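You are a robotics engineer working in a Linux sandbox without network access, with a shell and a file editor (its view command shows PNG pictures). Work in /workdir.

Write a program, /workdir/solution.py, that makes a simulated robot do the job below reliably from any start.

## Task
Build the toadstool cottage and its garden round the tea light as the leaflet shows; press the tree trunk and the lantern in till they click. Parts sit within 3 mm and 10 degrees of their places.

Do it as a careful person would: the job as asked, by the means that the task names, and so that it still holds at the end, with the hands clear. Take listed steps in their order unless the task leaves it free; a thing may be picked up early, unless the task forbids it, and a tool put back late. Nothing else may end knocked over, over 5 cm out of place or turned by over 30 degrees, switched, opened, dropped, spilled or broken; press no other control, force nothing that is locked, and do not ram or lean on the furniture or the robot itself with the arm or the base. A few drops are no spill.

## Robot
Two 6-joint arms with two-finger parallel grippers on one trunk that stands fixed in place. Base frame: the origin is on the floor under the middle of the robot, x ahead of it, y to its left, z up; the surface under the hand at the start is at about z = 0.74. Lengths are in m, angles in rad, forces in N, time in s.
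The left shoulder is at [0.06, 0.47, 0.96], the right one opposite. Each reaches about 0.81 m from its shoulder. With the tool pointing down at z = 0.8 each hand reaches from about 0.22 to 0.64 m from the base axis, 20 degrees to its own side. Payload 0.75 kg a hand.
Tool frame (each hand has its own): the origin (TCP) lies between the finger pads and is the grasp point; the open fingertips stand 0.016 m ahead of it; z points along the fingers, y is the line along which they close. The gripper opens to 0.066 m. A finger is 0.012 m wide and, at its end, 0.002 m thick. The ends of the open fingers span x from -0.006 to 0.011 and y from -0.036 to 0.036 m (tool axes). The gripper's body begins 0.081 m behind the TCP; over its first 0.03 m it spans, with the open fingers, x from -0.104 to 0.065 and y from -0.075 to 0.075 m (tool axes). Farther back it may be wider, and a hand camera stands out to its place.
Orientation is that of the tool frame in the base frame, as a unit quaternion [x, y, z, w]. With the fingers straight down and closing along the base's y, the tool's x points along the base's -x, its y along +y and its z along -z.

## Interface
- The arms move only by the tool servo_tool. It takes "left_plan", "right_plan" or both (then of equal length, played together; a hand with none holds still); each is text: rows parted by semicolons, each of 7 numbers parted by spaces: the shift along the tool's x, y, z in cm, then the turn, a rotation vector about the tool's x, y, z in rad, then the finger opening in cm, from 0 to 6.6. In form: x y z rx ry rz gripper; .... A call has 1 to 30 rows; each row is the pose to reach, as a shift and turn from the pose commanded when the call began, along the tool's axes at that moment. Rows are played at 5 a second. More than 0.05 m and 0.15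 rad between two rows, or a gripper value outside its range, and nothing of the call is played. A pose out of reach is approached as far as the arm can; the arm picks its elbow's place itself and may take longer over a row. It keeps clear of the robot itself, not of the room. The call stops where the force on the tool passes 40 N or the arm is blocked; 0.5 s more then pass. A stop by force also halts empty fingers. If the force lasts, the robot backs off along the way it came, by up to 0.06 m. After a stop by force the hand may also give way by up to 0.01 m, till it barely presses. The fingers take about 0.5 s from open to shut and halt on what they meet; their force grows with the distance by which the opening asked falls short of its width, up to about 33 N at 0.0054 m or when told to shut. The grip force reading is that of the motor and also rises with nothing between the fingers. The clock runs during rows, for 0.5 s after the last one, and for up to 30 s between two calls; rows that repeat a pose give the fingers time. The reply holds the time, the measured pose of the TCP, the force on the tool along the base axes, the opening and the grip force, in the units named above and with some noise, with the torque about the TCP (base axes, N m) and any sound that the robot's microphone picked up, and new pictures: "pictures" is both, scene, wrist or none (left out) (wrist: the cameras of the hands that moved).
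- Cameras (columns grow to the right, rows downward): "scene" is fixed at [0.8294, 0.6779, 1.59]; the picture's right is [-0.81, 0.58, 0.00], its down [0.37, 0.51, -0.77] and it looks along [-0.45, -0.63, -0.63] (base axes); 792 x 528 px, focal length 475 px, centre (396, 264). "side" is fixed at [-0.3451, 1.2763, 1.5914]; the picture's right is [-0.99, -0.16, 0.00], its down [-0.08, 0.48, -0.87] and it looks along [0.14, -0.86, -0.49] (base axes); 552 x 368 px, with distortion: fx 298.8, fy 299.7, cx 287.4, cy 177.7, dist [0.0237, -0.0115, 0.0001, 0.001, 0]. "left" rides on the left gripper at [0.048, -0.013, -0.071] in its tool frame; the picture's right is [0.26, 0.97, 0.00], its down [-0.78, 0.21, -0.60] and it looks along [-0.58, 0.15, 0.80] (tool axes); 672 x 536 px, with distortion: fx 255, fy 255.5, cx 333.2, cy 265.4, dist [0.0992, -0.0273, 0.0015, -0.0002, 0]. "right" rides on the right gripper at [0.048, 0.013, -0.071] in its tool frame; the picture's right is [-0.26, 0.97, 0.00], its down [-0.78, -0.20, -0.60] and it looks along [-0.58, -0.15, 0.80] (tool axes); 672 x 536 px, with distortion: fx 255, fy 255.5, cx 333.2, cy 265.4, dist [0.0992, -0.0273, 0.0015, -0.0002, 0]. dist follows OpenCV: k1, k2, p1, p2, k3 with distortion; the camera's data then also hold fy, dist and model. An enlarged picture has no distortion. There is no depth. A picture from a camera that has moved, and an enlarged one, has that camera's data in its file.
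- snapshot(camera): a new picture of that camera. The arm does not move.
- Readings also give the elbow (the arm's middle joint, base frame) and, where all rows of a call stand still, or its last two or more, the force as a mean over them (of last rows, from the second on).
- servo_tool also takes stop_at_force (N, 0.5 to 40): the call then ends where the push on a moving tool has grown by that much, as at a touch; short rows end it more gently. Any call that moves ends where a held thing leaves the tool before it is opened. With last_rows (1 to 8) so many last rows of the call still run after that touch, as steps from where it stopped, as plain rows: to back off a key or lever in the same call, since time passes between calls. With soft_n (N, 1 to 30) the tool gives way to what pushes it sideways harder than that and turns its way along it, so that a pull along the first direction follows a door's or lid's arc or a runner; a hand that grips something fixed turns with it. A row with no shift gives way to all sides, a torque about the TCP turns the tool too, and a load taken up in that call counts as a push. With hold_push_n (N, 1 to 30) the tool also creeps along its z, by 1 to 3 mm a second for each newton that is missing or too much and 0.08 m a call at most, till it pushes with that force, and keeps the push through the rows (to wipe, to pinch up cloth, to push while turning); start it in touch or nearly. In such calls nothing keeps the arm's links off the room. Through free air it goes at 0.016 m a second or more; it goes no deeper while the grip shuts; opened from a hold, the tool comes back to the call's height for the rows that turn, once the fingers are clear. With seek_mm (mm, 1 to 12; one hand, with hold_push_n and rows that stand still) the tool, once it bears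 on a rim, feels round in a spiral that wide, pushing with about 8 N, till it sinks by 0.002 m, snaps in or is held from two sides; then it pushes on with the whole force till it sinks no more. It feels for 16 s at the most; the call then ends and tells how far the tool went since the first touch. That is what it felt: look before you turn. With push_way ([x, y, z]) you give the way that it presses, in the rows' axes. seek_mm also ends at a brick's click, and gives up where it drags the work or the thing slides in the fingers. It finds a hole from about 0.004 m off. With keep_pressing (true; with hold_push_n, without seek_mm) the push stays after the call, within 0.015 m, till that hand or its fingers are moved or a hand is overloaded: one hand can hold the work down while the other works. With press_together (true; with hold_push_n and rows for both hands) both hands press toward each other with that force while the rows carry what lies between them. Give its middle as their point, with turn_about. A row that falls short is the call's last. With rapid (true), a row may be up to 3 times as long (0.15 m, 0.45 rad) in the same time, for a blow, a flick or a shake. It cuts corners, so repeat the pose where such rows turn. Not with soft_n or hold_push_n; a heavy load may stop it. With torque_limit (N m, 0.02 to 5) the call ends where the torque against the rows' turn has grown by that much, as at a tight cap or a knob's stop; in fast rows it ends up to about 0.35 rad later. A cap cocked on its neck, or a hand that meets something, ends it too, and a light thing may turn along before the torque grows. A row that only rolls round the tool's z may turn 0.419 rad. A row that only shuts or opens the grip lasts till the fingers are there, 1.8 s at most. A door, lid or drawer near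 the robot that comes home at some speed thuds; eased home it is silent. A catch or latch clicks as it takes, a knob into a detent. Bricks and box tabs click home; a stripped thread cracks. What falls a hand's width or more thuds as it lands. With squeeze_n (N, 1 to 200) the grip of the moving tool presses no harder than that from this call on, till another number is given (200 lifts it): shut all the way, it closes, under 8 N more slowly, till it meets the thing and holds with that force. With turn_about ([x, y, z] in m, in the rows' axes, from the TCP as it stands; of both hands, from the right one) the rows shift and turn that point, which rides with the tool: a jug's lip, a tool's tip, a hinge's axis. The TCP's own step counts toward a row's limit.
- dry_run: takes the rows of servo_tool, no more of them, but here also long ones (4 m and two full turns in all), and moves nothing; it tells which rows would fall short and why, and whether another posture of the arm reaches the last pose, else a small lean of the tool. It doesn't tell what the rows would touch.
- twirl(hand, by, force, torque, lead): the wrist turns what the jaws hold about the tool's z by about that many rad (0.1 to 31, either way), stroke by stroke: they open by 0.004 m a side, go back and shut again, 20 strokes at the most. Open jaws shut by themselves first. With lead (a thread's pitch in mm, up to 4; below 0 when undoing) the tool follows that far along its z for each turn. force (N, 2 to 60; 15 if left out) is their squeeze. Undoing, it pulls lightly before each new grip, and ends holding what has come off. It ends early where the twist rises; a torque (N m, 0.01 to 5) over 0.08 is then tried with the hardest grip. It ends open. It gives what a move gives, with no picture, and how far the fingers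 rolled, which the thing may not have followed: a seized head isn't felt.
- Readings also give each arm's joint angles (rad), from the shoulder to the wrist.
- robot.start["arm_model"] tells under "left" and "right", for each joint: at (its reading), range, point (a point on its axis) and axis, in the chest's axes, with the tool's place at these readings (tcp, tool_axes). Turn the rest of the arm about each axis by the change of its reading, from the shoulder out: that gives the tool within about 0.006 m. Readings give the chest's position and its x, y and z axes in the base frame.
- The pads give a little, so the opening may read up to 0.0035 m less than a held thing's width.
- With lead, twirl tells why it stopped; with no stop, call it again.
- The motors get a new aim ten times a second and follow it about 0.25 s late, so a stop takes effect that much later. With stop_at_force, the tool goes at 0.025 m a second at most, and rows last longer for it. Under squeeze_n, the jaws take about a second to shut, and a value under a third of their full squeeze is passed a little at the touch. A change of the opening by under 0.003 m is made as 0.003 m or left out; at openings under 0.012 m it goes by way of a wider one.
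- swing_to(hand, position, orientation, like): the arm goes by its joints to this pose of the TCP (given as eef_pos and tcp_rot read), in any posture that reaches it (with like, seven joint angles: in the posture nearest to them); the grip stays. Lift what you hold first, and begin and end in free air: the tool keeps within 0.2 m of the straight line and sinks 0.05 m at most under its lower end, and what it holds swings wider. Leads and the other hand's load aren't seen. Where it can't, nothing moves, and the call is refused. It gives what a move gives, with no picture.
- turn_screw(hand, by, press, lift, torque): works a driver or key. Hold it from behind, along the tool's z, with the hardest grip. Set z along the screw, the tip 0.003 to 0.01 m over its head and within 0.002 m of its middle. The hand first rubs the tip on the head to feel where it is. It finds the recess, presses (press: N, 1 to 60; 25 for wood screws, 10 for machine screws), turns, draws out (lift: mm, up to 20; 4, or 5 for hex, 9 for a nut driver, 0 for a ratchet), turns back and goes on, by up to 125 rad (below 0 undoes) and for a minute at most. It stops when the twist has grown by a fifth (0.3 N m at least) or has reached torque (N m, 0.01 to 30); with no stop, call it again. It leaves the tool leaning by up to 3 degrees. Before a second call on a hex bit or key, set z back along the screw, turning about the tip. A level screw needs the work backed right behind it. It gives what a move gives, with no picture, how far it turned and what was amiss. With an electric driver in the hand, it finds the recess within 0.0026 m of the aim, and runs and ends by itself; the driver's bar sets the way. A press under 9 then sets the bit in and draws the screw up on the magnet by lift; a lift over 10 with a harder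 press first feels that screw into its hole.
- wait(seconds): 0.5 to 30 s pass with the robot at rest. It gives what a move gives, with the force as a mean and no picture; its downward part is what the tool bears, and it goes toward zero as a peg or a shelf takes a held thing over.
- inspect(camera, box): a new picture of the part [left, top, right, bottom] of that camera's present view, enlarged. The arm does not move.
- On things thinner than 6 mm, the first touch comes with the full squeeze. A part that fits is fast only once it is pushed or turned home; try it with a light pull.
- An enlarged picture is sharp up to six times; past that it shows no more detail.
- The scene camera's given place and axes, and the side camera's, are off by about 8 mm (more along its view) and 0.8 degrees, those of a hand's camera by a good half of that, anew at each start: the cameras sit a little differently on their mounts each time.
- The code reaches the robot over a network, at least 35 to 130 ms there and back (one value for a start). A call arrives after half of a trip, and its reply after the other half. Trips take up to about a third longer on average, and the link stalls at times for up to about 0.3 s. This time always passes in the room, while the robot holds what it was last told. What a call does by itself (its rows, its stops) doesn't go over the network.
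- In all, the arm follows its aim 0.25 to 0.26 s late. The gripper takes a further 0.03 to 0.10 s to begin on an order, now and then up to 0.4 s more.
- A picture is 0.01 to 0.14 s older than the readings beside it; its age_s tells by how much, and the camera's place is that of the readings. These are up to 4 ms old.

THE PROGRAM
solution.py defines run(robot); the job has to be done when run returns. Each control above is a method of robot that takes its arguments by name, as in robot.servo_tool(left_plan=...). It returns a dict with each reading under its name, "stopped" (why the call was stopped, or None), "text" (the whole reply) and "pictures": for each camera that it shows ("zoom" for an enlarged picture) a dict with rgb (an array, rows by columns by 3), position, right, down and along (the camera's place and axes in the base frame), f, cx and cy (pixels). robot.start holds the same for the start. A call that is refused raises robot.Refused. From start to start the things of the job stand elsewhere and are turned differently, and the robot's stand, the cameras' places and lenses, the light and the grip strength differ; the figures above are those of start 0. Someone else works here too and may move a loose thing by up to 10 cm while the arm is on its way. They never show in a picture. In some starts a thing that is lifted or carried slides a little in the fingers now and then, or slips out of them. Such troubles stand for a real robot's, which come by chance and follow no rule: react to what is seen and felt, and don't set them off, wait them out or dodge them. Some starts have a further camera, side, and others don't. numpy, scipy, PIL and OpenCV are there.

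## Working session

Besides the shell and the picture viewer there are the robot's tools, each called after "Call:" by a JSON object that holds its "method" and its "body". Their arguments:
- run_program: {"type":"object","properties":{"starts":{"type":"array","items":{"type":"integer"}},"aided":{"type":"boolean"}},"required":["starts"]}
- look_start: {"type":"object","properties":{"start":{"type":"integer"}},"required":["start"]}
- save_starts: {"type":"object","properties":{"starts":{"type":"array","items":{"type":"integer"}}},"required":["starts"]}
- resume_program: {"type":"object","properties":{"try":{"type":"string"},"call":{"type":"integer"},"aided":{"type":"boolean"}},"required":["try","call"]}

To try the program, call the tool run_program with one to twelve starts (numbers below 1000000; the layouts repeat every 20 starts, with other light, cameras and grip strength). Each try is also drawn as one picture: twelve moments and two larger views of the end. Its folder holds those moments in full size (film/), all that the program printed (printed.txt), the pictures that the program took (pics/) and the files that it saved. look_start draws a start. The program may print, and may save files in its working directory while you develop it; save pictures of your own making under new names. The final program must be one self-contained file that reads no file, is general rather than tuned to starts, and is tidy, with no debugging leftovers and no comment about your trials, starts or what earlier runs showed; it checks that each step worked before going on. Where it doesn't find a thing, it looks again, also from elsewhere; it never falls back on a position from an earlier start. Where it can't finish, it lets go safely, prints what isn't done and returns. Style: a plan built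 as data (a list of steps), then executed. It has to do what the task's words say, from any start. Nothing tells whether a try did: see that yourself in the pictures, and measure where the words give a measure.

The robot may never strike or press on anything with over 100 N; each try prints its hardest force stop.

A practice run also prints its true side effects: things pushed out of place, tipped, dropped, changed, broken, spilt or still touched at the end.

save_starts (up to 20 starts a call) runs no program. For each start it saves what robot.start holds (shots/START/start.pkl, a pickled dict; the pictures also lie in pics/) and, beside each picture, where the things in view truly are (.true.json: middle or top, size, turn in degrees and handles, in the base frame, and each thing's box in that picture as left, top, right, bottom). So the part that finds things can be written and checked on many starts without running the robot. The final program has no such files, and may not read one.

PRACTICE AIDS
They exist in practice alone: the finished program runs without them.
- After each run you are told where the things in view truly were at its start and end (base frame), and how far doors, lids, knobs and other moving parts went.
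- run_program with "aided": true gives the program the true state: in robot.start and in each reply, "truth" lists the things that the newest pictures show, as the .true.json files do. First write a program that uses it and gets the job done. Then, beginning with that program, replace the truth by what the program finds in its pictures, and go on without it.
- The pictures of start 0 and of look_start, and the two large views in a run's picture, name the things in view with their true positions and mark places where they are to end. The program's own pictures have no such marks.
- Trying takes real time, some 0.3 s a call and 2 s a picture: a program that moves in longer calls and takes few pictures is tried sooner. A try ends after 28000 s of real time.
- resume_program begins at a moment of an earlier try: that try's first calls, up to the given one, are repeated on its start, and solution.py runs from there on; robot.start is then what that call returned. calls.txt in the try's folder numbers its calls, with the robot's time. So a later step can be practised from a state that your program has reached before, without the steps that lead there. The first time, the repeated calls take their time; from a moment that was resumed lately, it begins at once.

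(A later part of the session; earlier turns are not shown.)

```bash
cd /workdir && cat src/e_fit.py src/f_kinematics.py src/g_hand.py src/h_arm.py
```

```text
# ---------------------------------------------------------------- colours

MAT_COLOUR = np.array([138.0, 145.0, 155.0])
# least and most log brightness, log(red / green), log(green / blue), spread of these two
PAINTS = {
    "mat": (4.3, 5.5, -0.04, -0.055, 0.022), "table": (4.8, 5.55, 0.039, 0.141, 0.016),
    "white": (4.5, 5.8, 0.0, 0.0, 0.02), "stone": (4.5, 5.5, 0.02, 0.05, 0.02), "cream": (4.0, 5.8, 0.074, 0.115, 0.03),
    "dark": (0.0, 4.25, 0.0, 0.0, 0.06), "hole": (0.0, 4.1, 0.0, 0.15, 0.5), "iron": (0.0, 4.5, -0.005, -0.06, 0.06),
    "lawn": (4.3, 5.4, -0.284, 0.42, 0.05), "dark green": (3.7, 5.0, -0.525, 0.298, 0.06),
    "green": (3.7, 5.1, -0.505, 0.365, 0.06), "light green": (3.7, 5.1, -0.45, 0.418, 0.06),
    "blue": (3.4, 5.5, -0.295, -0.235, 0.06), "red": (3.9, 5.1, 0.845, 0.055, 0.12),
    "flame": (4.3, 5.3, 0.27, 0.63, 0.09), "yellow": (4.2, 5.45, 0.12, 0.63, 0.09),
    "brown": (3.3, 4.95, 0.3, 0.2, 0.06), "wood": (3.9, 5.4, 0.16, 0.26, 0.06), "rack": (4.2, 5.4, 0.215, 0.27, 0.05),
}


def tones(colours):
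    logs = np.log(np.maximum(colours, 0) + np.float32(12))
    return logs.mean(-1), logs[..., 0] - logs[..., 1], logs[..., 1] - logs[..., 2]


def unlikeness(tone, paint):
    """How far these tones lie from the paint, in standard deviations."""
    light, warm, green = tone
    least, most, warm0, green0, spread = paint
    variance = spread ** 2 + (1.6 * np.exp(-light)) ** 2
    outside = np.maximum(np.maximum(least - light, light - most), 0) / 0.08
    return np.sqrt(((warm - warm0) ** 2 + (green - green0) ** 2) / variance + outside ** 2)


# ---------------------------------------------------------------- fitting shapes to pictures

@dataclass
class Edges:
    """The outline points of a body that a view can show, and the edges found near them."""
    points: np.ndarray
    outward: np.ndarray
    offset: np.ndarray      # of the edge from the point, along outward
    quality: np.ndarray     # from 0 to 1
    pixel: np.ndarray       # the size of a pixel there
    owner: np.ndarray

    @property
    def support(self):
        return self.quality / (1 + (self.offset / np.hypot(0.35 * MM, 0.7 * self.pixel)) ** 4)


def find_edges(view, body, reach, others=(), spacing=5):
    seen = inverse(view.T) @ body.T
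    if apply(seen, body.shape.centre)[2] < 0.02:
        return None
    points, outward, owner, _, _ = body.shape.outline(seen, spacing / view.focal[0])
    points, outward = apply(body.T, points), outward @ body.T[:3, :3].T
    clear = view.shows(view.project(points), 6) & ((points - view.eye) @ view.T[:3, 2] > 0.02)
    for other in [*others, *view.screens]:
        if other is not body and clear.any():
            clear[clear] = ~other.hides(view.eye, points[clear])
    if clear.sum() < 4:
        return None
    points, outward, owner = points[clear], outward[clear], owner[clear]
    pixels = view.project(points)
    along = unit(view.project(points + np.cross(outward, unit(points - view.eye)) * MM) - pixels)
    across = np.c_[along[:, 1], -along[:, 0]]
    gain = np.sum(across * (view.project(points + outward * MM) - pixels), 1) / MM
    across, gain = across * np.sign(gain)[:, None], np.maximum(np.abs(gain), 1)
    span = max(reach * np.median(gain), 2.5)
    step = max(span / 12, 0.7)
    places = np.arange(-int(span / step) - 6, int(span / step) + 7) * step
    lines = pixels[:, None] + across[:, None] * places[:, None]
    image = view.blurred(step)
    profile = sum(sample(image, lines + along[:, None] * k * max(step, 1.5)) for k in (-1, 0, 1)) / 3 * view.balance
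    tone = tones(profile)
    colours = body.shape.colours[owner]
    apart = unlikeness(tone, np.array([PAINTS[c] for c in colours]).T[..., None])
    count = len(places) - 10
    inner = sum(apart[:, k:k + count] for k in (1, 2, 3)) / 3
    outer = sum(apart[:, k:k + count] for k in (7, 8, 9)) / 3
    change = (profile[:, 6:-4] - profile[:, 4:-6])
    change = norm(change - 0.5 * change.mean(2, keepdims=True))
    contrast = change / (np.exp(tone[0][:, 5:-5]) + 40)
    peak = (change[:, 1:-1] > change[:, :-2]) & (change[:, 1:-1] >= change[:, 2:])
    painted = (0.5 + 0.5 * np.clip((outer - inner) / (1.0 + 0.5 * inner), -0.9, 1)) / (1 + (inner / 5) ** 4)
    quality = (painted * contrast ** 2 / (contrast ** 2 + 0.015 ** 2))[:, 1:-1] * peak
    rank = quality * (contrast[:, 1:-1] + 0.02) ** 0.3 / (1 + (places[6:-6] / span) ** 2)
    i, k = np.arange(len(points)), rank.argmax(1)
    a, b, c = change[i, k], change[i, k + 1], change[i, k + 2]
    offset = places[k + 6] + step * np.clip(0.5 * (a - c) / np.minimum(a - 2 * b + c, -1e-6), -1, 1)
    middle = len(places) // 2
    in_view = np.isin(colours, ("dark", "iron", "hole")) | (unlikeness([t[:, middle - 3] for t in tone], PAINTS["dark"]) > 1.7) | (quality[i, k] > 0.3)
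    return Edges(*(v[in_view] for v in (points, outward, offset / gain, quality[i, k], 1 / gain, owner)))


def edge_equations(edges, origin, reach):
    """Information and gradient for a step of the body about the origin."""
    noise = np.hypot(0.1 * MM, 0.35 * edges.pixel)
    weight = 0.2 * edges.quality / noise ** 2 / (1 + edges.offset ** 2 / (4 * noise ** 2 + (0.4 * reach) ** 2)) ** 2
    J = np.c_[np.cross(edges.points - origin, edges.outward), edges.outward]
    return J.T @ (J * weight[:, None]), J.T @ (weight * edges.offset)


@dataclass
class Fit:
    T: np.ndarray
    information: np.ndarray
    score: float            # the share of the outline that the pictures confirm
    count: int              # the number of outline points in view


def score(fit):
    return fit.score


def evidence(fit):
    return (fit.score - 0.3) * fit.count


def fit_body(shape, T, views, prior, reaches=(4, 2, 1, 0.6), others=(), expected=None, spacing=5):
    """Moves the shape from T till its outlines match the views; prior holds it to the expected pose."""
    expected = T if expected is None else expected
    information, found = prior, []
    for reach in np.multiply(reaches, MM):
        body = Body(shape, T)
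        found = [e for e in (find_edges(view, body, reach, others, spacing) for view in views) if e is not None]
        for shrink in (1.5, 1, 0.6):
            information, gradient = prior.copy(), prior @ difference(expected, T)
            for edges in found:
                more, pull = edge_equations(edges, T[:3, 3], reach * shrink)
                information, gradient = information + more, gradient + pull
            step = np.linalg.solve(information, gradient)
            for edges in found:
                edges.offset = edges.offset - np.sum((np.cross(step[:3], edges.points - T[:3, 3]) + step[3:]) * edges.outward, 1)
            T = nudged(T, step)
    count = sum(len(edges.points) for edges in found)
    return Fit(T, information, sum(edges.support.sum() for edges in found) / (count + 3), count)

# ---------------------------------------------------------------- kinematics
# An arm's six angles: waist, shoulder, elbow, forearm roll, wrist pitch, wrist roll.

UPPER_ARM, FOREARM, HAND = np.array([0.0595, 0.0, 0.3]), 0.3, 0.1998
LOWEST = np.array([-3.054, -1.815, 0.035, -3.054, -1.833, -3.054])
HIGHEST = np.array([3.054, 1.222, 3.107, 3.054, 2.199, 3.054])
ENCODER_NOISE = 0.0006


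def spin(axis, angles):
    """Rotations about y (axis 1) or z (axis 2) for an array of angles."""
    i, j = (2, 0) if axis == 1 else (0, 1)
    R = np.zeros(np.shape(angles) + (3, 3))
    R[..., axis, axis] = 1
    R[..., i, i] = R[..., j, j] = np.cos(angles)
    R[..., j, i] = np.sin(angles)
    R[..., i, j] = -R[..., j, i]
    return R


def chain(angles):
    """The tool's pose from the shoulder, and each joint's axis and a point on it."""
    frames, R = [], np.eye(3)
    for k, axis in enumerate((2, 1, 1, 2, 1, 2)):
        R = R @ spin(axis, angles[..., k])
        frames.append(R)
    elbow = frames[1] @ UPPER_ARM
    wrist = elbow + FOREARM * frames[2][..., 2]
    T = np.zeros(angles.shape[:-1] + (4, 4))
    T[..., :3, :3], T[..., :3, 3], T[..., 3, 3] = R, wrist + HAND * R[..., 2], 1
    axes = np.stack([frame[..., axis] for frame, axis in zip(frames, (2, 1, 1, 2, 1, 2))], -2)
    return T, axes, np.stack([0 * elbow, 0 * elbow, elbow, wrist, wrist, wrist], -2)


def forward(angles):
    return chain(angles)[0]


def backward(T):
    """The angles that give the tool this pose from the shoulder, elbow up; nan where it is out of reach."""
    wrist = T[..., :3, 3] - HAND * T[..., :3, 2]
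    upper, crook = norm(UPPER_ARM), np.arctan2(UPPER_ARM[0], UPPER_ARM[2])
    cosine = (norm(wrist) ** 2 - upper ** 2 - FOREARM ** 2) / (2 * upper * FOREARM)
    bend = np.arccos(np.where(np.abs(cosine) <= 1, cosine, np.nan))
    waist = np.arctan2(wrist[..., 1], wrist[..., 0])
    shoulder = (np.arctan2(norm(wrist[..., :2]), wrist[..., 2]) - crook
                - np.arctan2(FOREARM * np.sin(bend), upper + FOREARM * np.cos(bend)))
    M = np.swapaxes(spin(2, waist) @ spin(1, shoulder + bend + crook), -1, -2) @ T[..., :3, :3]
    return np.stack([waist, shoulder, bend + crook, np.arctan2(M[..., 1, 2], M[..., 0, 2]),
                     np.arccos(np.clip(M[..., 2, 2], -1, 1)), np.arctan2(M[..., 2, 1], -M[..., 2, 0])], -1)


def differences(T, T0):
    turns = T[..., :3, :3] @ np.swapaxes(T0[..., :3, :3], -1, -2)
    vectors = Rotation.from_matrix(turns.reshape(-1, 3, 3)).as_rotvec().reshape(turns.shape[:-1])
    return np.concatenate([vectors, T[..., :3, 3] - T0[..., :3, 3]], -1)


@dataclass
class Sighting:
    """A camera's pose as the grid gave it, with the arm's readings."""
    angles: np.ndarray
    T: np.ndarray
    information: np.ndarray
    placed: bool = False    # whether it is known in which cell of the grid it lies


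class Calibration:
    """Learns from located pictures where an arm's tool and camera truly are at given readings.

    Parameters: steps of the shoulder's pose and of the camera's mount, offsets of the joints, their sag under weight.
    """
    DOUBT = np.r_[0.02, 0.02, 0.06, 0.02, 0.02, 0.02, [0.008] * 3, 0.005, 0.005, 0.008, 1e-4, [0.05] * 5, [0.01] * 4]

    def __init__(self, shoulder, mount):
        self.given = pose(p=shoulder), mount
        self.values = np.zeros(len(self.DOUBT))
        self.covariance = np.diag(self.DOUBT ** 2)
        self.samples = []

    @property
    def shoulder(self):
        return nudged(self.given[0], self.values[:6])

    @property
    def mount(self):
        return nudged(self.given[1], self.values[6:12])

    @staticmethod
    def slack(values, angles):
        T, axes, points = chain(angles)
        weight = T[..., :3, 3] - 0.1 * T[..., :3, 2]
        levers = -np.cross(axes, weight[..., None, :] - points)[..., 2]
        return values[12:18] + np.r_[0, values[18:] * (1, 1, 3, 3), 0] * levers

    def tool(self, angles, values=None):
        values = self.values if values is None else values
        return nudged(self.given[0], values[:6]) @ forward(angles + self.slack(values, angles))

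    def camera(self, angles, values=None):
        values = self.values if values is None else values
        return self.tool(angles, values) @ nudged(self.given[1], values[6:12])

    def angles(self, tool):
        """The readings at which the tool has this pose in the world."""
        true = backward(inverse(self.shoulder) @ tool)
        return true - self.slack(self.values, true - self.slack(self.values, true))

    def slopes(self, angles):
        """The camera's poses and their derivatives by the parameters and by the readings."""
        T, h = self.camera(angles), 1e-5
        by_values = [self.camera(angles, self.values + step) for step in h * np.eye(len(self.values))]
        by_angles = [self.camera(angles + step) for step in h * np.eye(6)]
        J = np.moveaxis(differences(np.array(by_values + by_angles), T), 0, -1) / h
        return T, J[..., :-6], J[..., -6:]

    @staticmethod
    def scatter(by_angles):
        return ENCODER_NOISE ** 2 * by_angles @ np.swapaxes(by_angles, -1, -2) + np.linalg.inv(certainty(0.0004, 0.15 * MM))

    def expect(self, angles):
        """The camera's pose at these readings and its covariance."""
        T, by_values, by_angles = self.slopes(angles)
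        return T, by_values @ self.covariance @ by_values.T + self.scatter(by_angles)

    def cells(self, angles, T, information):
        """The whole cells that a pose found from the grid has to be shifted by, or None if that can't be told yet."""
        expected, covariance = self.expect(angles)
        miss, covariance = difference(T, expected), covariance + np.linalg.inv(information + certainty(1.0, 1.0))
        sure, flat = [0, 1, 2, 5], [3, 4]
        gain = covariance[np.ix_(flat, sure)] @ np.linalg.inv(covariance[np.ix_(sure, sure)])
        doubt = np.sqrt(np.diag(covariance[np.ix_(flat, flat)] - gain @ covariance[np.ix_(sure, flat)]))
        shift = (gain @ miss[sure] - miss[flat]) / CELL
        first = not any(sample.placed for sample in self.samples)
        if first or (doubt.max() < 1.3 * MM and np.abs(shift - np.round(shift)).max() < 0.35):
            return np.r_[np.round(shift) * CELL, 0]
        return None

    def learn(self, sample):
        """Takes in a picture, and places it and earlier ones on the grid as soon as their cells are certain."""
        self.samples = [s for s in self.samples if np.abs(s.angles - sample.angles).max() > 0.05][-120:] + [sample]
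        for waiting in [s for s in self.samples if not s.placed][::-1][:6]:
            shift = self.cells(waiting.angles, waiting.T, waiting.information)
            if shift is not None:
                waiting.T, waiting.placed = shifted(waiting.T, shift), True
            if shift is not None or waiting is sample:
                self.solve()

    def shift(self, cells):
        """Counts the grid's cells from another origin."""
        self.given = shifted(self.given[0], cells), self.given[1]
        for sample in self.samples:
            sample.T = shifted(sample.T, cells)

    def solve(self):
        angles, seen = np.array([s.angles for s in self.samples]), np.array([s.T for s in self.samples])
        covariances = np.array([np.linalg.inv(s.information + certainty(1.0, 1.0))
                                + np.diag([0, 0, 0, 1.0, 1.0, 0]) * (not s.placed) for s in self.samples])
        for _ in range(3 if len(angles) < 12 else 1):
            T, J, by_angles = self.slopes(angles)
            miss = differences(seen, T)[..., None]
            weights = np.linalg.inv(covariances + self.scatter(by_angles))
            if len(angles) >= 12:
                weights /= np.maximum(np.swapaxes(miss, 1, 2) @ weights @ miss / 25, 1)
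            weighted = np.swapaxes(J, 1, 2) @ weights
            self.covariance = np.linalg.inv((weighted @ J).sum(0) + np.diag(self.DOUBT ** -2))
            self.values = self.values + self.covariance @ ((weighted @ miss).sum(0)[:, 0] - self.values / self.DOUBT ** 2)


# ---------------------------------------------------------------- the hand, in millimetres along the tool's axes

def slabs(*levels):
    """A convex piece through rectangles (z, least x, most x, least y, most y)."""
    return solid("dark", [(x, y, z) for z, x0, x1, y0, y1 in levels for x in (x0, x1) for y in (y0, y1)])


KNUCKLE = (-30, -19.3, 17.6, 4.67, 22.1)
FINGER = Shape([slabs((16.3, -1.75, 8.3, 0, 1.4), KNUCKLE), slabs(KNUCKLE, (-50, -31, 28, 5, 29), (-81, -22, 22, 0, 30))])
PALM = Shape([slabs((-81, -22, 22, -75, 75), (-111, -22, 22, -75, 75)), slabs((-81, -104, -60, -24, 24), (-130, -104, 0, -24, 24)),
              slabs((-67, 52, 58, -26, 26), (-81, 36, 66, -26, 26), (-111, 0, 60, -26, 26)),
              slabs((-100, -32, 32, -38, 38), (-235, -32, 32, -38, 38))])
PAD = np.array([3.3, 0.0, 14.3]) * MM       # the point between the fingertips that grips
WIDE_OPEN = 66 * MM


def fingers(T, opening):
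    shut = 1 - opening / WIDE_OPEN
    place = pose(p=(0, opening / 2, shut * (1.44 - 2.8 * shut) * MM))
    return [Body(FINGER, T @ place), Body(FINGER, T @ np.diag([1.0, -1.0, 1.0, 1.0]) @ place)]


def hand(T, opening):
    return [*fingers(T, opening), Body(PALM, T)]

# ---------------------------------------------------------------- an arm and its camera

MAT_HEIGHT = 0.749                  # above the floor, roughly
ROW_SHIFT, ROW_TURN, MOST_ROWS = 0.04, 0.13, 30


def leaning(azimuth, tilt, roll=0.0):
    """The tool's axes when it points down, leaning toward the azimuth, with its camera behind at no roll."""
    return spin(2, azimuth) @ spin(1, -np.asarray(tilt)) @ np.diag([-1.0, 1.0, -1.0]) @ spin(2, roll)


def eased(path, pace=1.0):
    """Rows of angles along a polygon of angles, speeding up and slowing down gently."""
    path = np.array(path)
    fine = np.vstack([np.linspace(a, b, 12)[1:] for a, b in zip(path, path[1:])])
    fine = np.vstack([path[0], fine])
    steps = differences(forward(fine[1:]), forward(fine[:-1]))
    length = np.r_[0, np.cumsum(np.maximum(norm(steps[:, :3]) / ROW_TURN, norm(steps[:, 3:]) / ROW_SHIFT) / pace + 1e-9)]
    count = int(np.ceil(length[-1])) + 2
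    speeds = np.minimum(np.minimum(np.arange(1, count + 1), np.arange(count, 0, -1)), 3)
    while length[-1] * speeds.max() / speeds.sum() > 1:
        speeds = np.insert(speeds, len(speeds) // 2, speeds.max())
    stations = np.cumsum(speeds) / speeds.sum() * length[-1]
    return np.array([np.interp(stations, length, column) for column in fine.T]).T


class Arm:
    def __init__(self, robot, side):
        self.robot, self.side = robot, side
        self.sign = 1 if side == "right" else -1
        self.socket = np.array([0.06, -0.47 * self.sign, 0.96])     # the shoulder as the robot itself reckons
        self.read(robot.start)
        self.aim, self.aim_known, self.span = self.angles.copy(), False, WIDE_OPEN
        tool = pose(Rotation.from_quat(robot.start[side + "_tcp_rot"]).as_matrix(), robot.start[side + "_eef_pos"])
        mount = inverse(tool) @ given_pose(robot.start["pictures"][side])
        self.calibration = Calibration(self.socket - MAT_HEIGHT * UP, mount)
        self.mat_colours = []

    def read(self, reply):
        q = reply[self.side + "_joint angles"]
        self.angles = np.array([self.sign * q[0], q[1], q[3], self.sign * q[4], q[5], self.sign * q[6]])
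        self.opening = reply[self.side + "_opening"]
        self.force = np.array(reply[self.side + "_ft_force"])
        self.reply = reply
        return reply

    def swing(self, aim):
        """Goes by the joints to an aim that is given outright, after which the arm's aim is known again."""
        T, a = shifted(forward(aim), self.socket), aim
        self.read(self.robot.swing_to(hand=self.side, position=T[:3, 3].tolist(),
                                      orientation=Rotation.from_matrix(T[:3, :3]).as_quat().tolist(),
                                      like=[self.sign * a[0], a[1], 0.0, a[2], self.sign * a[3], a[4], self.sign * a[5]]))
        self.aim, self.aim_known = np.array(aim), not self.reply["stopped"]

    def play(self, aims, span=None, **options):
        """Plays rows of aims, with the fingers asked to this span. Tells whether it got through."""
        self.span = self.span if span is None else span
        aims = np.array(aims)
        for part in np.array_split(aims, -(-len(aims) // MOST_ROWS)):
            steps = differences(inverse(forward(self.aim)) @ forward(part), np.eye(4))
            rows = np.c_[steps[:, 3:] * 100, steps[:, :3], np.full(len(part), self.span * 100)]
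            plan = "; ".join(" ".join(f"{v:.5f}" for v in row) for row in rows)
            self.read(self.robot.servo_tool(**{self.side + "_plan": plan}, **options))
            self.aim = part[-1]
            if self.reply["stopped"]:
                self.aim, self.aim_known = self.angles.copy(), False
                return False
        return True

    def look(self):
        """A picture from the hand, located by the grid as far as that shows."""
        if self.side not in self.reply.get("pictures", {}) or self.reply is self.robot.start:
            self.play([self.aim], pictures="wrist")
        expected, covariance = self.calibration.expect(self.angles)
        view = self.view = View(self.reply["pictures"].pop(self.side), expected)
        view.angles, view.opening, view.sighting = self.angles, self.opening, None
        doubt = np.sqrt(np.diag(covariance))
        found = fit_grid(view, (3 * doubt[:3].max() + 0.01, 3 * doubt[5] + 2 * MM))
        if found:
            view.sighting = Sighting(self.angles, *found[:2])
            self.calibration.learn(view.sighting)
            self.mat_colours.append(found[2])
        return self.locate(view)

    def locate(self, view):
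        """Gives the view the pose that the grid and the calibration agree on."""
        view.T, covariance = self.calibration.expect(view.angles)
        if view.sighting and view.sighting.placed:
            information, miss = view.sighting.information, difference(view.sighting.T, view.T)
            view.T = nudged(view.T, np.linalg.solve(np.linalg.inv(covariance) + information, information @ miss))
        if self.mat_colours:
            view.balance = MAT_COLOUR / np.median(self.mat_colours[:20], axis=0)
        view.tool = view.T @ inverse(self.calibration.mount)
        view.screens = fingers(view.tool, view.opening)
        return view

    def enlarge(self, points, border=1.25):
        """An enlarged picture round these points, from where the last picture was taken."""
        view = self.view
        pixels = view.project(np.reshape(points, (-1, 3)))
        middle, extent = (pixels.min(0) + pixels.max(0)) / 2, np.ptp(pixels, axis=0) * border
        size = view.size * np.clip((extent / view.size).max(), 1 / 6, 1)
        corner = np.clip(middle - size / 2, 0, view.size - size)
        box = np.r_[corner, corner + size].round().astype(int).tolist()
        close = View(self.robot.inspect(camera=self.side, box=box)["pictures"]["zoom"], view.T)
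        close.balance, close.screens = view.balance, view.screens
        return close
```

```bash
cd /workdir && cat src/i_world.py src/j_plan.py
```

```text
# ---------------------------------------------------------------- finding things

MAT_SIZE, MAT_THICKNESS = np.array([0.32, 0.68]), 9 * MM
WORKSPACE = np.array([[0.2, -0.52], [0.76, 0.48]])
DOUBTFUL, CONFIRMED = 0.35, 0.5     # scores of a fit


class Thing(Body):
    def __init__(self, name, T):
        super().__init__(KINDS[name].shape, T)
        self.name, self.kind = name, KINDS[name]


class Volume:
    """For each cell of a box over the table, the share of the views that show each paint there."""
    STEP = 3 * MM
    PAINTS = sorted({kind.paint for kind in KINDS.values()} | {"mat"})

    def __init__(self, views, bounds, top=0.055):
        xs, ys = (np.arange(low, high, self.STEP) for low, high in np.transpose(bounds))
        self.axes = xs, ys, np.arange(-6 * MM, top, self.STEP)
        votes = np.zeros([len(axis) for axis in self.axes] + [len(self.PAINTS) + 1], np.float32)
        for view in views:
            likeness = self.likeness(view)
            for k, z in enumerate(self.axes[2]):
                pixels = view.level_map(xs, ys, z)
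                away = (xs[:, None] - view.eye[0]) ** 2 + (ys - view.eye[1]) ** 2
                i, j = np.nonzero(view.shows(pixels) & (away < min(0.36, 3 * (view.eye[2] - z)) ** 2))
                u, v = (pixels[i, j] / 2 + 0.25).astype(int).T
                votes[i, j, k] += likeness[v, u]
        self.shares = dict(zip(self.PAINTS, np.moveaxis(votes[..., :-1] / np.maximum(votes[..., -1:] + 0.5, 2.5), -1, 0)))

    def likeness(self, view):
        """Per pixel of the halved picture: how like each paint it is and, last, whether it is free of the fingers."""
        tone = tones(cv2.resize(view.rgb, None, fx=0.5, fy=0.5, interpolation=cv2.INTER_AREA) * np.float32(view.balance))
        apart = np.stack([unlikeness(tone, PAINTS[paint]) for paint in self.PAINTS + ["table"]], -1)
        like = np.clip(1 + (apart.min(-1, keepdims=True) - apart) / 2, 0, 1) / (1 + (apart / 3.5) ** 4)
        like[..., :-1] *= np.clip(0.3 + (apart[..., -1:] - apart[..., :-1]) / 1.5, 0, 1)
        like[..., -1] = 1
        for finger in view.screens:
            for piece in finger.shape.pieces:
                corners = cv2.convexHull(np.int32(view.project(apply(finger.T, piece.points * MM)) / 2))
                like[cv2.fillConvexPoly(np.zeros(like.shape[:2], np.uint8), corners, 1) > 0] = 0
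        return like

    def point(self, cell):
        return np.array([axis[k] for axis, k in zip(self.axes, cell)])

    def peaks(self, paint, size):
        """The places where a lump of this paint and size is likeliest, best first."""
        smooth = ndimage.gaussian_filter(self.shares[paint], size / 3.5 / self.STEP, mode="nearest", truncate=2.5)
        width = 2 * int(size.max() / self.STEP) + 5
        smooth -= ndimage.uniform_filter(smooth, (width, width, 1))
        cells = np.argwhere((smooth == ndimage.maximum_filter(smooth, 5)) & (smooth > 0.1))
        return [self.point(cell) for cell in cells[np.argsort(-smooth[tuple(cells.T)])]]

    def best_shift(self, paint, points, shifts):
        """Of these shifts, the one that puts the points most into the paint, and the share that they get."""
        share = self.shares[paint]
        cells = np.round((points + shifts[:, None] - self.point((0, 0, 0))) / self.STEP).astype(int)
        means = share[tuple(np.clip(cells, 0, np.array(share.shape) - 1).T)].mean(0) - 3 * shifts[:, 2] - 0.5 * norm(shifts)
        return shifts[means.argmax()], means.max()

    def erase(self, body, margin=4 * MM, rest=0.0):
        """Fades the paints in and round a body that accounts for them."""
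        corners = apply(body.T, body.shape.points)
        window = tuple(slice(*np.searchsorted(axis, (low - margin, high + margin)))
                       for axis, low, high in zip(self.axes, corners.min(0), corners.max(0)))
        points = np.stack(np.meshgrid(*(axis[part] for axis, part in zip(self.axes, window)), indexing="ij"), -1)
        near = np.array([body.shape.distance(layer.reshape(-1, 3)) < margin for layer in apply(inverse(body.T), points)], bool)
        for share in self.shares.values():
            share[window][near.reshape(points.shape[:3])] *= rest

    def mat(self):
        """The mat's least and greatest corner."""
        shares = ndimage.uniform_filter(self.shares["mat"][..., 2], np.round(MAT_SIZE / self.STEP).astype(int), mode="constant")
        middle = self.point(np.unravel_index(shares.argmax(), shares.shape))
        return np.array([middle - MAT_SIZE / 2, middle + MAT_SIZE / 2])

    def leaflets(self, beyond):
        """Wedges over the large white areas beyond this x, where a leaflet leans away on its stand."""
        white = ndimage.binary_opening((self.shares["white"][..., 0] > 0.4) & (self.axes[0] > beyond)[:, None], np.ones((3, 3)))
        areas, count = ndimage.label(ndimage.binary_dilation(white, iterations=2))
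        wedges = []
        for cells in (np.argwhere(white & (areas == k + 1)) for k in range(count)):
            if np.ptp(cells[:, 1]) * self.STEP > 0.08:
                foot = np.array([[*self.point(cell), -MAT_THICKNESS] for cell in cells[ConvexHull(cells).vertices]])
                corners = np.vstack([foot, *(foot + (0.18, y, z) for y in (-0.12, 0.12) for z in (0, 0.18))])
                wedges.append(Body(Shape([solid("white", corners / MM)]), np.eye(4)))
        return wedges


def best_views(views, point, count, others=()):
    """Those of the views that show the point from near by and from different sides."""
    probes = point + np.array([(0, 0, 0), (1, 0, 1), (-1, 0, 1), (0, 1, 1), (0, -1, 1)]) * 6 * MM

    def clear(view):
        return (view.shows(view.project(point), 10) and (point - view.eye) @ view.T[:3, 2] > 0.03
                and np.any([body.hides(view.eye, probes) for body in [*view.screens, *others]], axis=0).mean() < 0.5)
    left, chosen = [view for view in views if clear(view)], []
    while left and len(chosen) < count:
        left.sort(key=lambda view: norm(view.eye - point) * (1 + sum(
            np.exp(-angle_between(view.eye - point, other.eye - point) / 0.35) for other in chosen)))
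        chosen.append(left.pop(0))
    return chosen


class World:
    """The mat with the leaflets behind it, and the things that have been found."""

    def __init__(self, mat=WORKSPACE, leaflets=()):
        self.mat, self.leaflets, self.things = mat, list(leaflets), []
        corners = np.c_[mat, [-MAT_THICKNESS, 0]]
        self.slab = Body(Shape([block("mat", *((corners - corners.mean(0)) / MM))]), pose(p=corners.mean(0)))

    def named(self, name):
        return [thing for thing in self.things if thing.name == name]

    def floor(self, points, margin=2 * MM):
        """The height of the mat or the table under each point."""
        over = ((points[..., :2] > self.mat[0] - margin) & (points[..., :2] < self.mat[1] + margin)).all(-1)
        return np.where(over, 0, -MAT_THICKNESS)

    def around(self, point, reach, but=()):
        return [body for body in self.things + self.leaflets
                if body not in but and norm(body.centre - point) < body.shape.radius + reach]

    def screens(self, point, but=()):
        """What may hide a thing at this point."""
        return self.around(point, 0.12, but) + [self.slab] * bool(self.floor(point, -0.04) < 0)

    def guesses(self, kind, rest, place, volume):
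        """Likely poses of a kind that rests in this way with its painted part near the place."""
        painted = kind.painted
        probes = np.random.default_rng(0).permutation(painted.wire)[:120]
        probes = np.clip(probes, painted.low + 2 * MM, painted.high - 2 * MM)
        steps = np.linspace(-1, 1, 11) * max(0.5 * min(painted.radius, 0.06), 6 * MM)
        rises = np.arange(0, max(place[2] + 12 * MM, 10 * MM), 3 * MM)
        shifts = np.array(np.meshgrid(steps, steps, rises)).reshape(3, -1).T
        found = []
        for yaw in np.arange(0, 360 / kind.turns if rest in (FOOT, HEAD) else 360, 15):
            R = rot_z(yaw * DEG) @ shortest_turn(rest, -UP)
            height = self.floor(place, -8 * MM) - (kind.shape.points @ R[2]).min()
            T = pose(R, [*(place - R @ painted.centre)[:2], height])
            shift, _ = volume.best_shift(kind.paint, apply(T, probes), shifts)
            shift, share = volume.best_shift(kind.paint, apply(T, probes), shift + shifts[::len(rises)] / 4)
            found.append((share, shifted(T, shift)))
        return [T for _, T in sorted(found, key=lambda entry: -entry[0])[:24 if kind.turns == ROUND else 12]]

    def recognise(self, kind, place, volume, views):
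        """The best fit of a kind whose painted part lies about at this place."""
        shape, others = kind.shape, self.screens(place)
        views, prior = best_views(views, place, 7, others), certainty(12 * DEG, 6 * MM)
        best, spacing = Fit(np.eye(4), prior, 0.0, 0), 5 + 3 * (shape.radius > 0.04)

        def refined(T):
            return fit_body(shape, T, views, prior, (4, 2.5, 1.5, 0.8), others, spacing=spacing)

        for rest in kind.rests if len(views) > 1 else ():
            rough = [fit_body(shape, T, views[:4], prior, (7, 4, 2), others, spacing=1.5 * spacing)
                     for T in self.guesses(kind, rest, place, volume)]
            best = max([best] + [refined(fit.T) for fit in sorted(rough, key=score)[-3:]], key=score)
            if best.score > 0.65:
                break
        if 0.6 * DOUBTFUL < best.score < 0.62:
            for step in np.random.default_rng(0).normal(size=(12, 6)) * np.repeat([0.12, 3 * MM + 0.03 * shape.radius], 3):
                best = max(best, refined(nudged(best.T @ pose(p=shape.centre), step) @ pose(p=-shape.centre)), key=score)
        if best.score > DOUBTFUL:
            best = max([best] + [refined(best.T @ pose(rot_z(a * DEG))) for a in kind.mistakes], key=evidence)
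        return best

    def find(self, name, count, volume, views):
        """Looks for so many more things of a kind, and takes those that it finds into the world."""
        kind, found = KINDS[name], {}
        size = kind.painted.high - kind.painted.low
        for place in volume.peaks(kind.paint, size)[:count + 3]:
            place[2] = max(place[2], self.floor(place) + 0.35 * size.min())
            if any(body.distance(place[None], 1) < 2 * MM for body in [*self.things, *found]):
                continue
            fit = self.recognise(kind, place, volume, views)
            thing = Thing(name, fit.T)
            print('   ',name,place*1e3,fit and '%.2f %d'%(fit.score,fit.count))
            rivals = [other for other in found if other.gap(thing, MM) < 0]
            sunk = any(body.distance(apply(fit.T, kind.painted.wire), 1) < -4 * MM for body in self.things)
            if fit.score > max([DOUBTFUL] + [found[other] for other in rivals]) and not sunk:
                found = {other: value for other, value in found.items() if other not in rivals} | {thing: fit.score}
            if sum(value > CONFIRMED for value in found.values()) >= count:
                break
        for thing in sorted(found, key=found.get)[::-1][:count]:
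            self.things.append(thing)
            volume.erase(thing)


# ---------------------------------------------------------------- what goes where

@dataclass
class Step:
    part: str
    host: str               # the thing that takes the part
    seats: list             # the part's possible poses in the host's frame
    depth: float            # how far it slides along its own axis to get there
    drop: float = 0.0       # how far above its seat it may be let go
    click: bool = False


def seat(x, y, z, yaw=0.0):
    return pose(rot_z(yaw), np.array([x, y, z]) * MM)


SPOT_SEATS = [pose(rot_z(k * 90 * DEG)) @ seat(26.5, 0, 25.6) @ pose(rot_y(SPOT_LEAN)) @ seat(0, 0, -11.75) for k in range(4)]
WINDOW_SEATS = [seat(0, y, 22, 90 * DEG) for y in (-24.55, 24.55)]
FENCE_SEATS = [seat(*place, LAWN_TOP - 9.3, yaw) for place, yaw in FENCE_PLACES]

PLAN = [
    Step("tea light", "base", [seat(*PLINTH, 22)], 4 * MM),
    Step("wall", "base", [seat(*PLINTH, LAWN_TOP)], 18 * MM, 2 * MM),
    Step("door", "wall", [seat(-24.55, 0, 6.4, 180 * DEG)], 43.6 * MM, 21 * MM),
    *[Step("window", "wall", WINDOW_SEATS, 28 * MM, 15 * MM)] * 2,
    Step("roof", "wall", [seat(0, 0, 45)], 5 * MM),
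    *[Step("spot", "roof", SPOT_SEATS, 11.75 * MM, 3 * MM)] * 4,
    Step("trunk", "base", [seat(*TREE_HOLE, LAWN_TOP - 11)], 11 * MM, click=True),
    Step("large tier", "trunk", [seat(0, 0, 30.9)], 42 * MM, 18 * MM),
    Step("medium tier", "trunk", [seat(0, 0, 46.6)], 26.2 * MM, 12 * MM),
    Step("small tier", "trunk", [seat(0, 0, 61.6)], 11.2 * MM, 3 * MM),
    *[Step("fence", "base", FENCE_SEATS, 9.3 * MM, 3 * MM)] * 2,
    Step("lantern", "base", [seat(*LANTERN_HOLE, LAWN_TOP - 11.15)], 11.15 * MM, click=True),
]


# ---------------------------------------------------------------- choosing grips

class Grasps:
    """Poses of the tool in a thing's frame, with the width between the fingers and a cost."""

    def __init__(self, shape, entries):
        self.shape = shape
        self.T, self.width, self.cost = (np.array(column) for column in zip(*entries))
        self.fitting = {}

    def fits(self, i):
        """Whether the shut fingers meet the thing with their tips first."""
        if i not in self.fitting:
            thing = Body(self.shape, np.eye(4))
            self.fitting[i] = min(body.gap(thing, MM) for body in hand(self.T[i], self.width[i])) > -0.8 * MM
        return self.fitting[i]


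@cache
def grasps_of(name):
    entries = []
    for point, axis, width, cost in KINDS[name].grips:
        for side in (1, -1):
            y = side * np.array(axis, float)
            for angle in np.arange(0, 360, 7.5) * DEG:
                z = turn(y * angle) @ -UP
                R = np.c_[np.cross(y, z), y, z]
                entries.append((pose(R, np.array(point) * MM - R @ PAD), width * MM, cost))
    return Grasps(KINDS[name].shape, entries)


def strain(angles):
    """What a posture costs: little in the middle of the arm's reach, infinite where it won't do."""
    stretch, roll, pitch = angles[..., 2], np.abs(angles[..., 3]), angles[..., 4]
    fine = ((angles > LOWEST + 0.12) & (angles < HIGHEST - 0.12)).all(-1) & (stretch > 0.55) & (pitch > 0.25) & (roll < 2.1)
    cost = 3 * np.maximum(1.15 - stretch, 0) ** 2 + 8 * np.maximum(0.6 - pitch, 0) ** 2 + 0.15 * roll ** 2 + 0.03 * angles[..., 5] ** 2
    return np.where(fine, cost, np.inf)


def headroom(world, tools, opening):
    """The heights of the fingers and of the palm above the mat or the table, for an array of tool poses."""
    tips = FINGER.points + np.multiply.outer(opening, (0, 0.5, 0))[..., None, :]
    heights = []
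    for local in (np.concatenate([tips, tips * (1, -1, 1)], -2), PALM.points):
        points = local @ np.swapaxes(tools[:, :3, :3], 1, 2) + tools[:, None, :3, 3]
        heights.append((points[..., 2] - world.floor(points)).min(1))
    return heights


def room(bodies, obstacles, limit):
    return min([body.gap(other, limit) for body in bodies for other in obstacles], default=limit)


@dataclass
class Pose:
    """A pose at which a thing is taken or let go, so far above where it rests."""
    T: np.ndarray
    axis: np.ndarray        # along which it comes and goes
    run: float = 0.0        # how far along the axis the hand has to find its way
    drop: float = 0.0
    cost: float = 0.0


class Station:
    """What each grasp costs an arm for a thing at one of several poses; room round the hand is checked on demand."""

    def __init__(self, world, arm, thing, grasps, poses):
        self.world, self.arm, self.thing, self.grasps = world, arm, thing, grasps
        turns = [pose(rot_z(2 * np.pi * k / thing.kind.turns)) for k in range(thing.kind.turns)]
        self.poses = [replace(entry, T=entry.T @ T) for entry in poses for T in turns]
        self.tools = np.array([shifted(entry.T, entry.axis * entry.drop) for entry in self.poses])[:, None] @ grasps.T
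        self.costs, self.openings = np.full(self.tools.shape[:2], np.inf), {}
        s, i = np.nonzero((self.tools[..., 2, 2] < -0.3) & (np.abs(self.tools[..., 2, 1]) < 0.5))
        if len(s):
            tools = self.tools[s, i]
            tips, palm = headroom(world, tools, grasps.width[i] + 8 * MM)
            cost = strain(arm.calibration.angles(tools)) + 1.2 * (1 + tools[:, 2, 2]) ** 2 * 4 + 4 * tools[:, 2, 1] ** 2
            cost += np.clip(1 - tips / (3 * MM), 0, 1) ** 2 + np.clip(1 - palm / 0.025, 0, 1) ** 2
            cost += np.array([entry.cost for entry in self.poses])[s]
            self.costs[s, i] = np.where((tips > 0.5 * MM) & (palm > 6 * MM), cost, np.inf)

    def check(self, s, i):
        """Chooses how far the fingers open, and adds the cost of the room that this leaves."""
        entry, tool, width = self.poses[s], self.tools[s, i], self.grasps.width[i]
        self.openings[s, i], best = None, 0.0
        if self.grasps.fits(i):
            thing, obstacles = Body(self.thing.shape, entry.T), self.world.around(tool[:3, 3], 0.16, [self.thing])
            rises = np.arange(0, entry.run + 24 * MM, 7 * MM)
            for play in (11 * MM, 6.5 * MM):
                opening = min(max(width + play, 13 * MM), WIDE_OPEN)
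                least = min(1.0, (opening - width) / (9 * MM))
                for rise in rises:
                    *tips, palm = hand(shifted(tool, entry.axis * rise), opening)
                    shut = fingers(shifted(tool, entry.axis * rise), width) if rise < 8 * MM and entry.run else []
                    wanted = 4 * MM + min(rise / 5, 2.5 * MM)
                    least = min(least, room(tips + shut, obstacles, wanted) / wanted, room(tips, [thing], 3 * MM) / (3 * MM))
                    if least > max(best, 0.3) and rise in (rises[0], rises[-1]):
                        least = min(least, room([palm], [*obstacles, thing], 0.018) / 0.018)
                    if least <= max(best, 0.3):
                        break
                if least > max(best, 0.3):
                    self.openings[s, i], best = opening, least
                if best > 0.72:
                    break
        else:
            self.costs[:, i] = np.inf
        self.costs[s, i] += 5 * (1 - best) ** 2 if best else np.inf


@dataclass
class Hold:
    pose: Pose
    tool: np.ndarray
    width: float
    opening: float


@dataclass
class Leg:
    """One grasp that takes a thing through some stations."""
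    cost: float
    arm: Arm = None
    holds: list = ()


def cost_of(leg):
    return leg.cost


def best_leg(stations, limit=np.inf):
    grasps = stations[0].grasps
    for _ in range(1500):
        totals = grasps.cost + sum(station.costs.min(0) for station in stations)
        i = totals.argmin()
        if not totals[i] < limit:
            break
        chosen = [(station, station.costs[:, i].argmin()) for station in stations]
        unchecked = [(station, s) for station, s in chosen if (s, i) not in station.openings]
        if not unchecked:
            holds = [Hold(station.poses[s], station.tools[s, i], grasps.width[i], station.openings[s, i]) for station, s in chosen]
            return Leg(totals[i], stations[0].arm, holds)
        station, s = unchecked[-1]
        station.check(s, i)
    return Leg(np.inf)


def seat_poses(step, seats):
    drops = np.linspace(0, step.drop, int(np.ceil(step.drop / (3 * MM))) + 1)
    return [Pose(T, T[:3, 2], step.depth - drop, drop, drop / 0.012) for T in seats for drop in drops]


def free_places(world, thing):
    """A few places on the mat where there is room to put a thing down and take it anew."""
    xs, ys = (np.arange(low + 0.05, high - 0.05, 0.015) for low, high in world.mat.T)
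    places = np.array([(x, y, 0.005) for x in xs for y in ys])
    others = [other for other in world.things if other is not thing]
    free = np.min([other.shape.distance(apply(inverse(other.T), places)) for other in others], axis=0) - thing.shape.radius
    merit = np.minimum(free, 0.045) - 0.06 * np.abs(places[:, 0] - 0.38)
    return [places[(merit - 0.15 * np.abs(places[:, 1] - y)).argmax()] * (1, 1, 0) for y in (0.0, 0.14, -0.14)]


def layovers(world, thing):
    """Poses in which a thing may be put down on the mat."""
    poses, kind = [], thing.kind
    for place in free_places(world, thing):
        for rest in kind.layovers:
            for yaw in np.arange(0, 360 / kind.turns if rest == FOOT else 360, 30) * DEG:
                R = rot_z(yaw) @ shortest_turn(rest, -UP)
                T = pose(R, [*(place - R @ kind.shape.centre)[:2], -(kind.shape.points @ R[2]).min()])
                poses.append(Pose(T, UP, MM, MM, 1.5))
    return poses


def best_route(world, arms, thing, goals, limit=np.inf):
    """The legs that take a thing from where it lies to one of the goals, by way of a layover if that is easier."""
    grasps = grasps_of(thing.name)
    starts = [Station(world, arm, thing, grasps, [Pose(thing.T, UP)]) for arm in arms]
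    ends = [Station(world, arm, thing, grasps, goals) for arm in arms]
    route, cost = [], limit
    for pair in zip(starts, ends):
        leg = best_leg(pair, cost)
        route, cost = ([leg], leg.cost) if leg.cost < cost else (route, cost)
    firsts, lasts = ([best_leg([station], cost).cost for station in stations] for stations in (starts, ends))
    if cost < min(firsts) + min(lasts) + 4:
        return route, cost
    options = []
    for layover in layovers(world, thing):
        middles = [Station(world, arm, thing, grasps, [layover]) for arm in arms]
        pairs = list(zip(starts, middles)), list(zip(middles, ends))
        options.append((sum(min((grasps.cost + a.costs.min(0) + b.costs.min(0)).min() for a, b in side) for side in pairs), pairs))
    for bound, pairs in sorted(options, key=lambda option: option[0])[:12]:
        if bound < cost - 0.3:
            legs = [min((best_leg(pair, cost) for pair in side), key=cost_of) for side in pairs]
            route, cost = min((route, cost), (legs, sum(map(cost_of, legs))), key=lambda option: option[1])
    return route, cost
```

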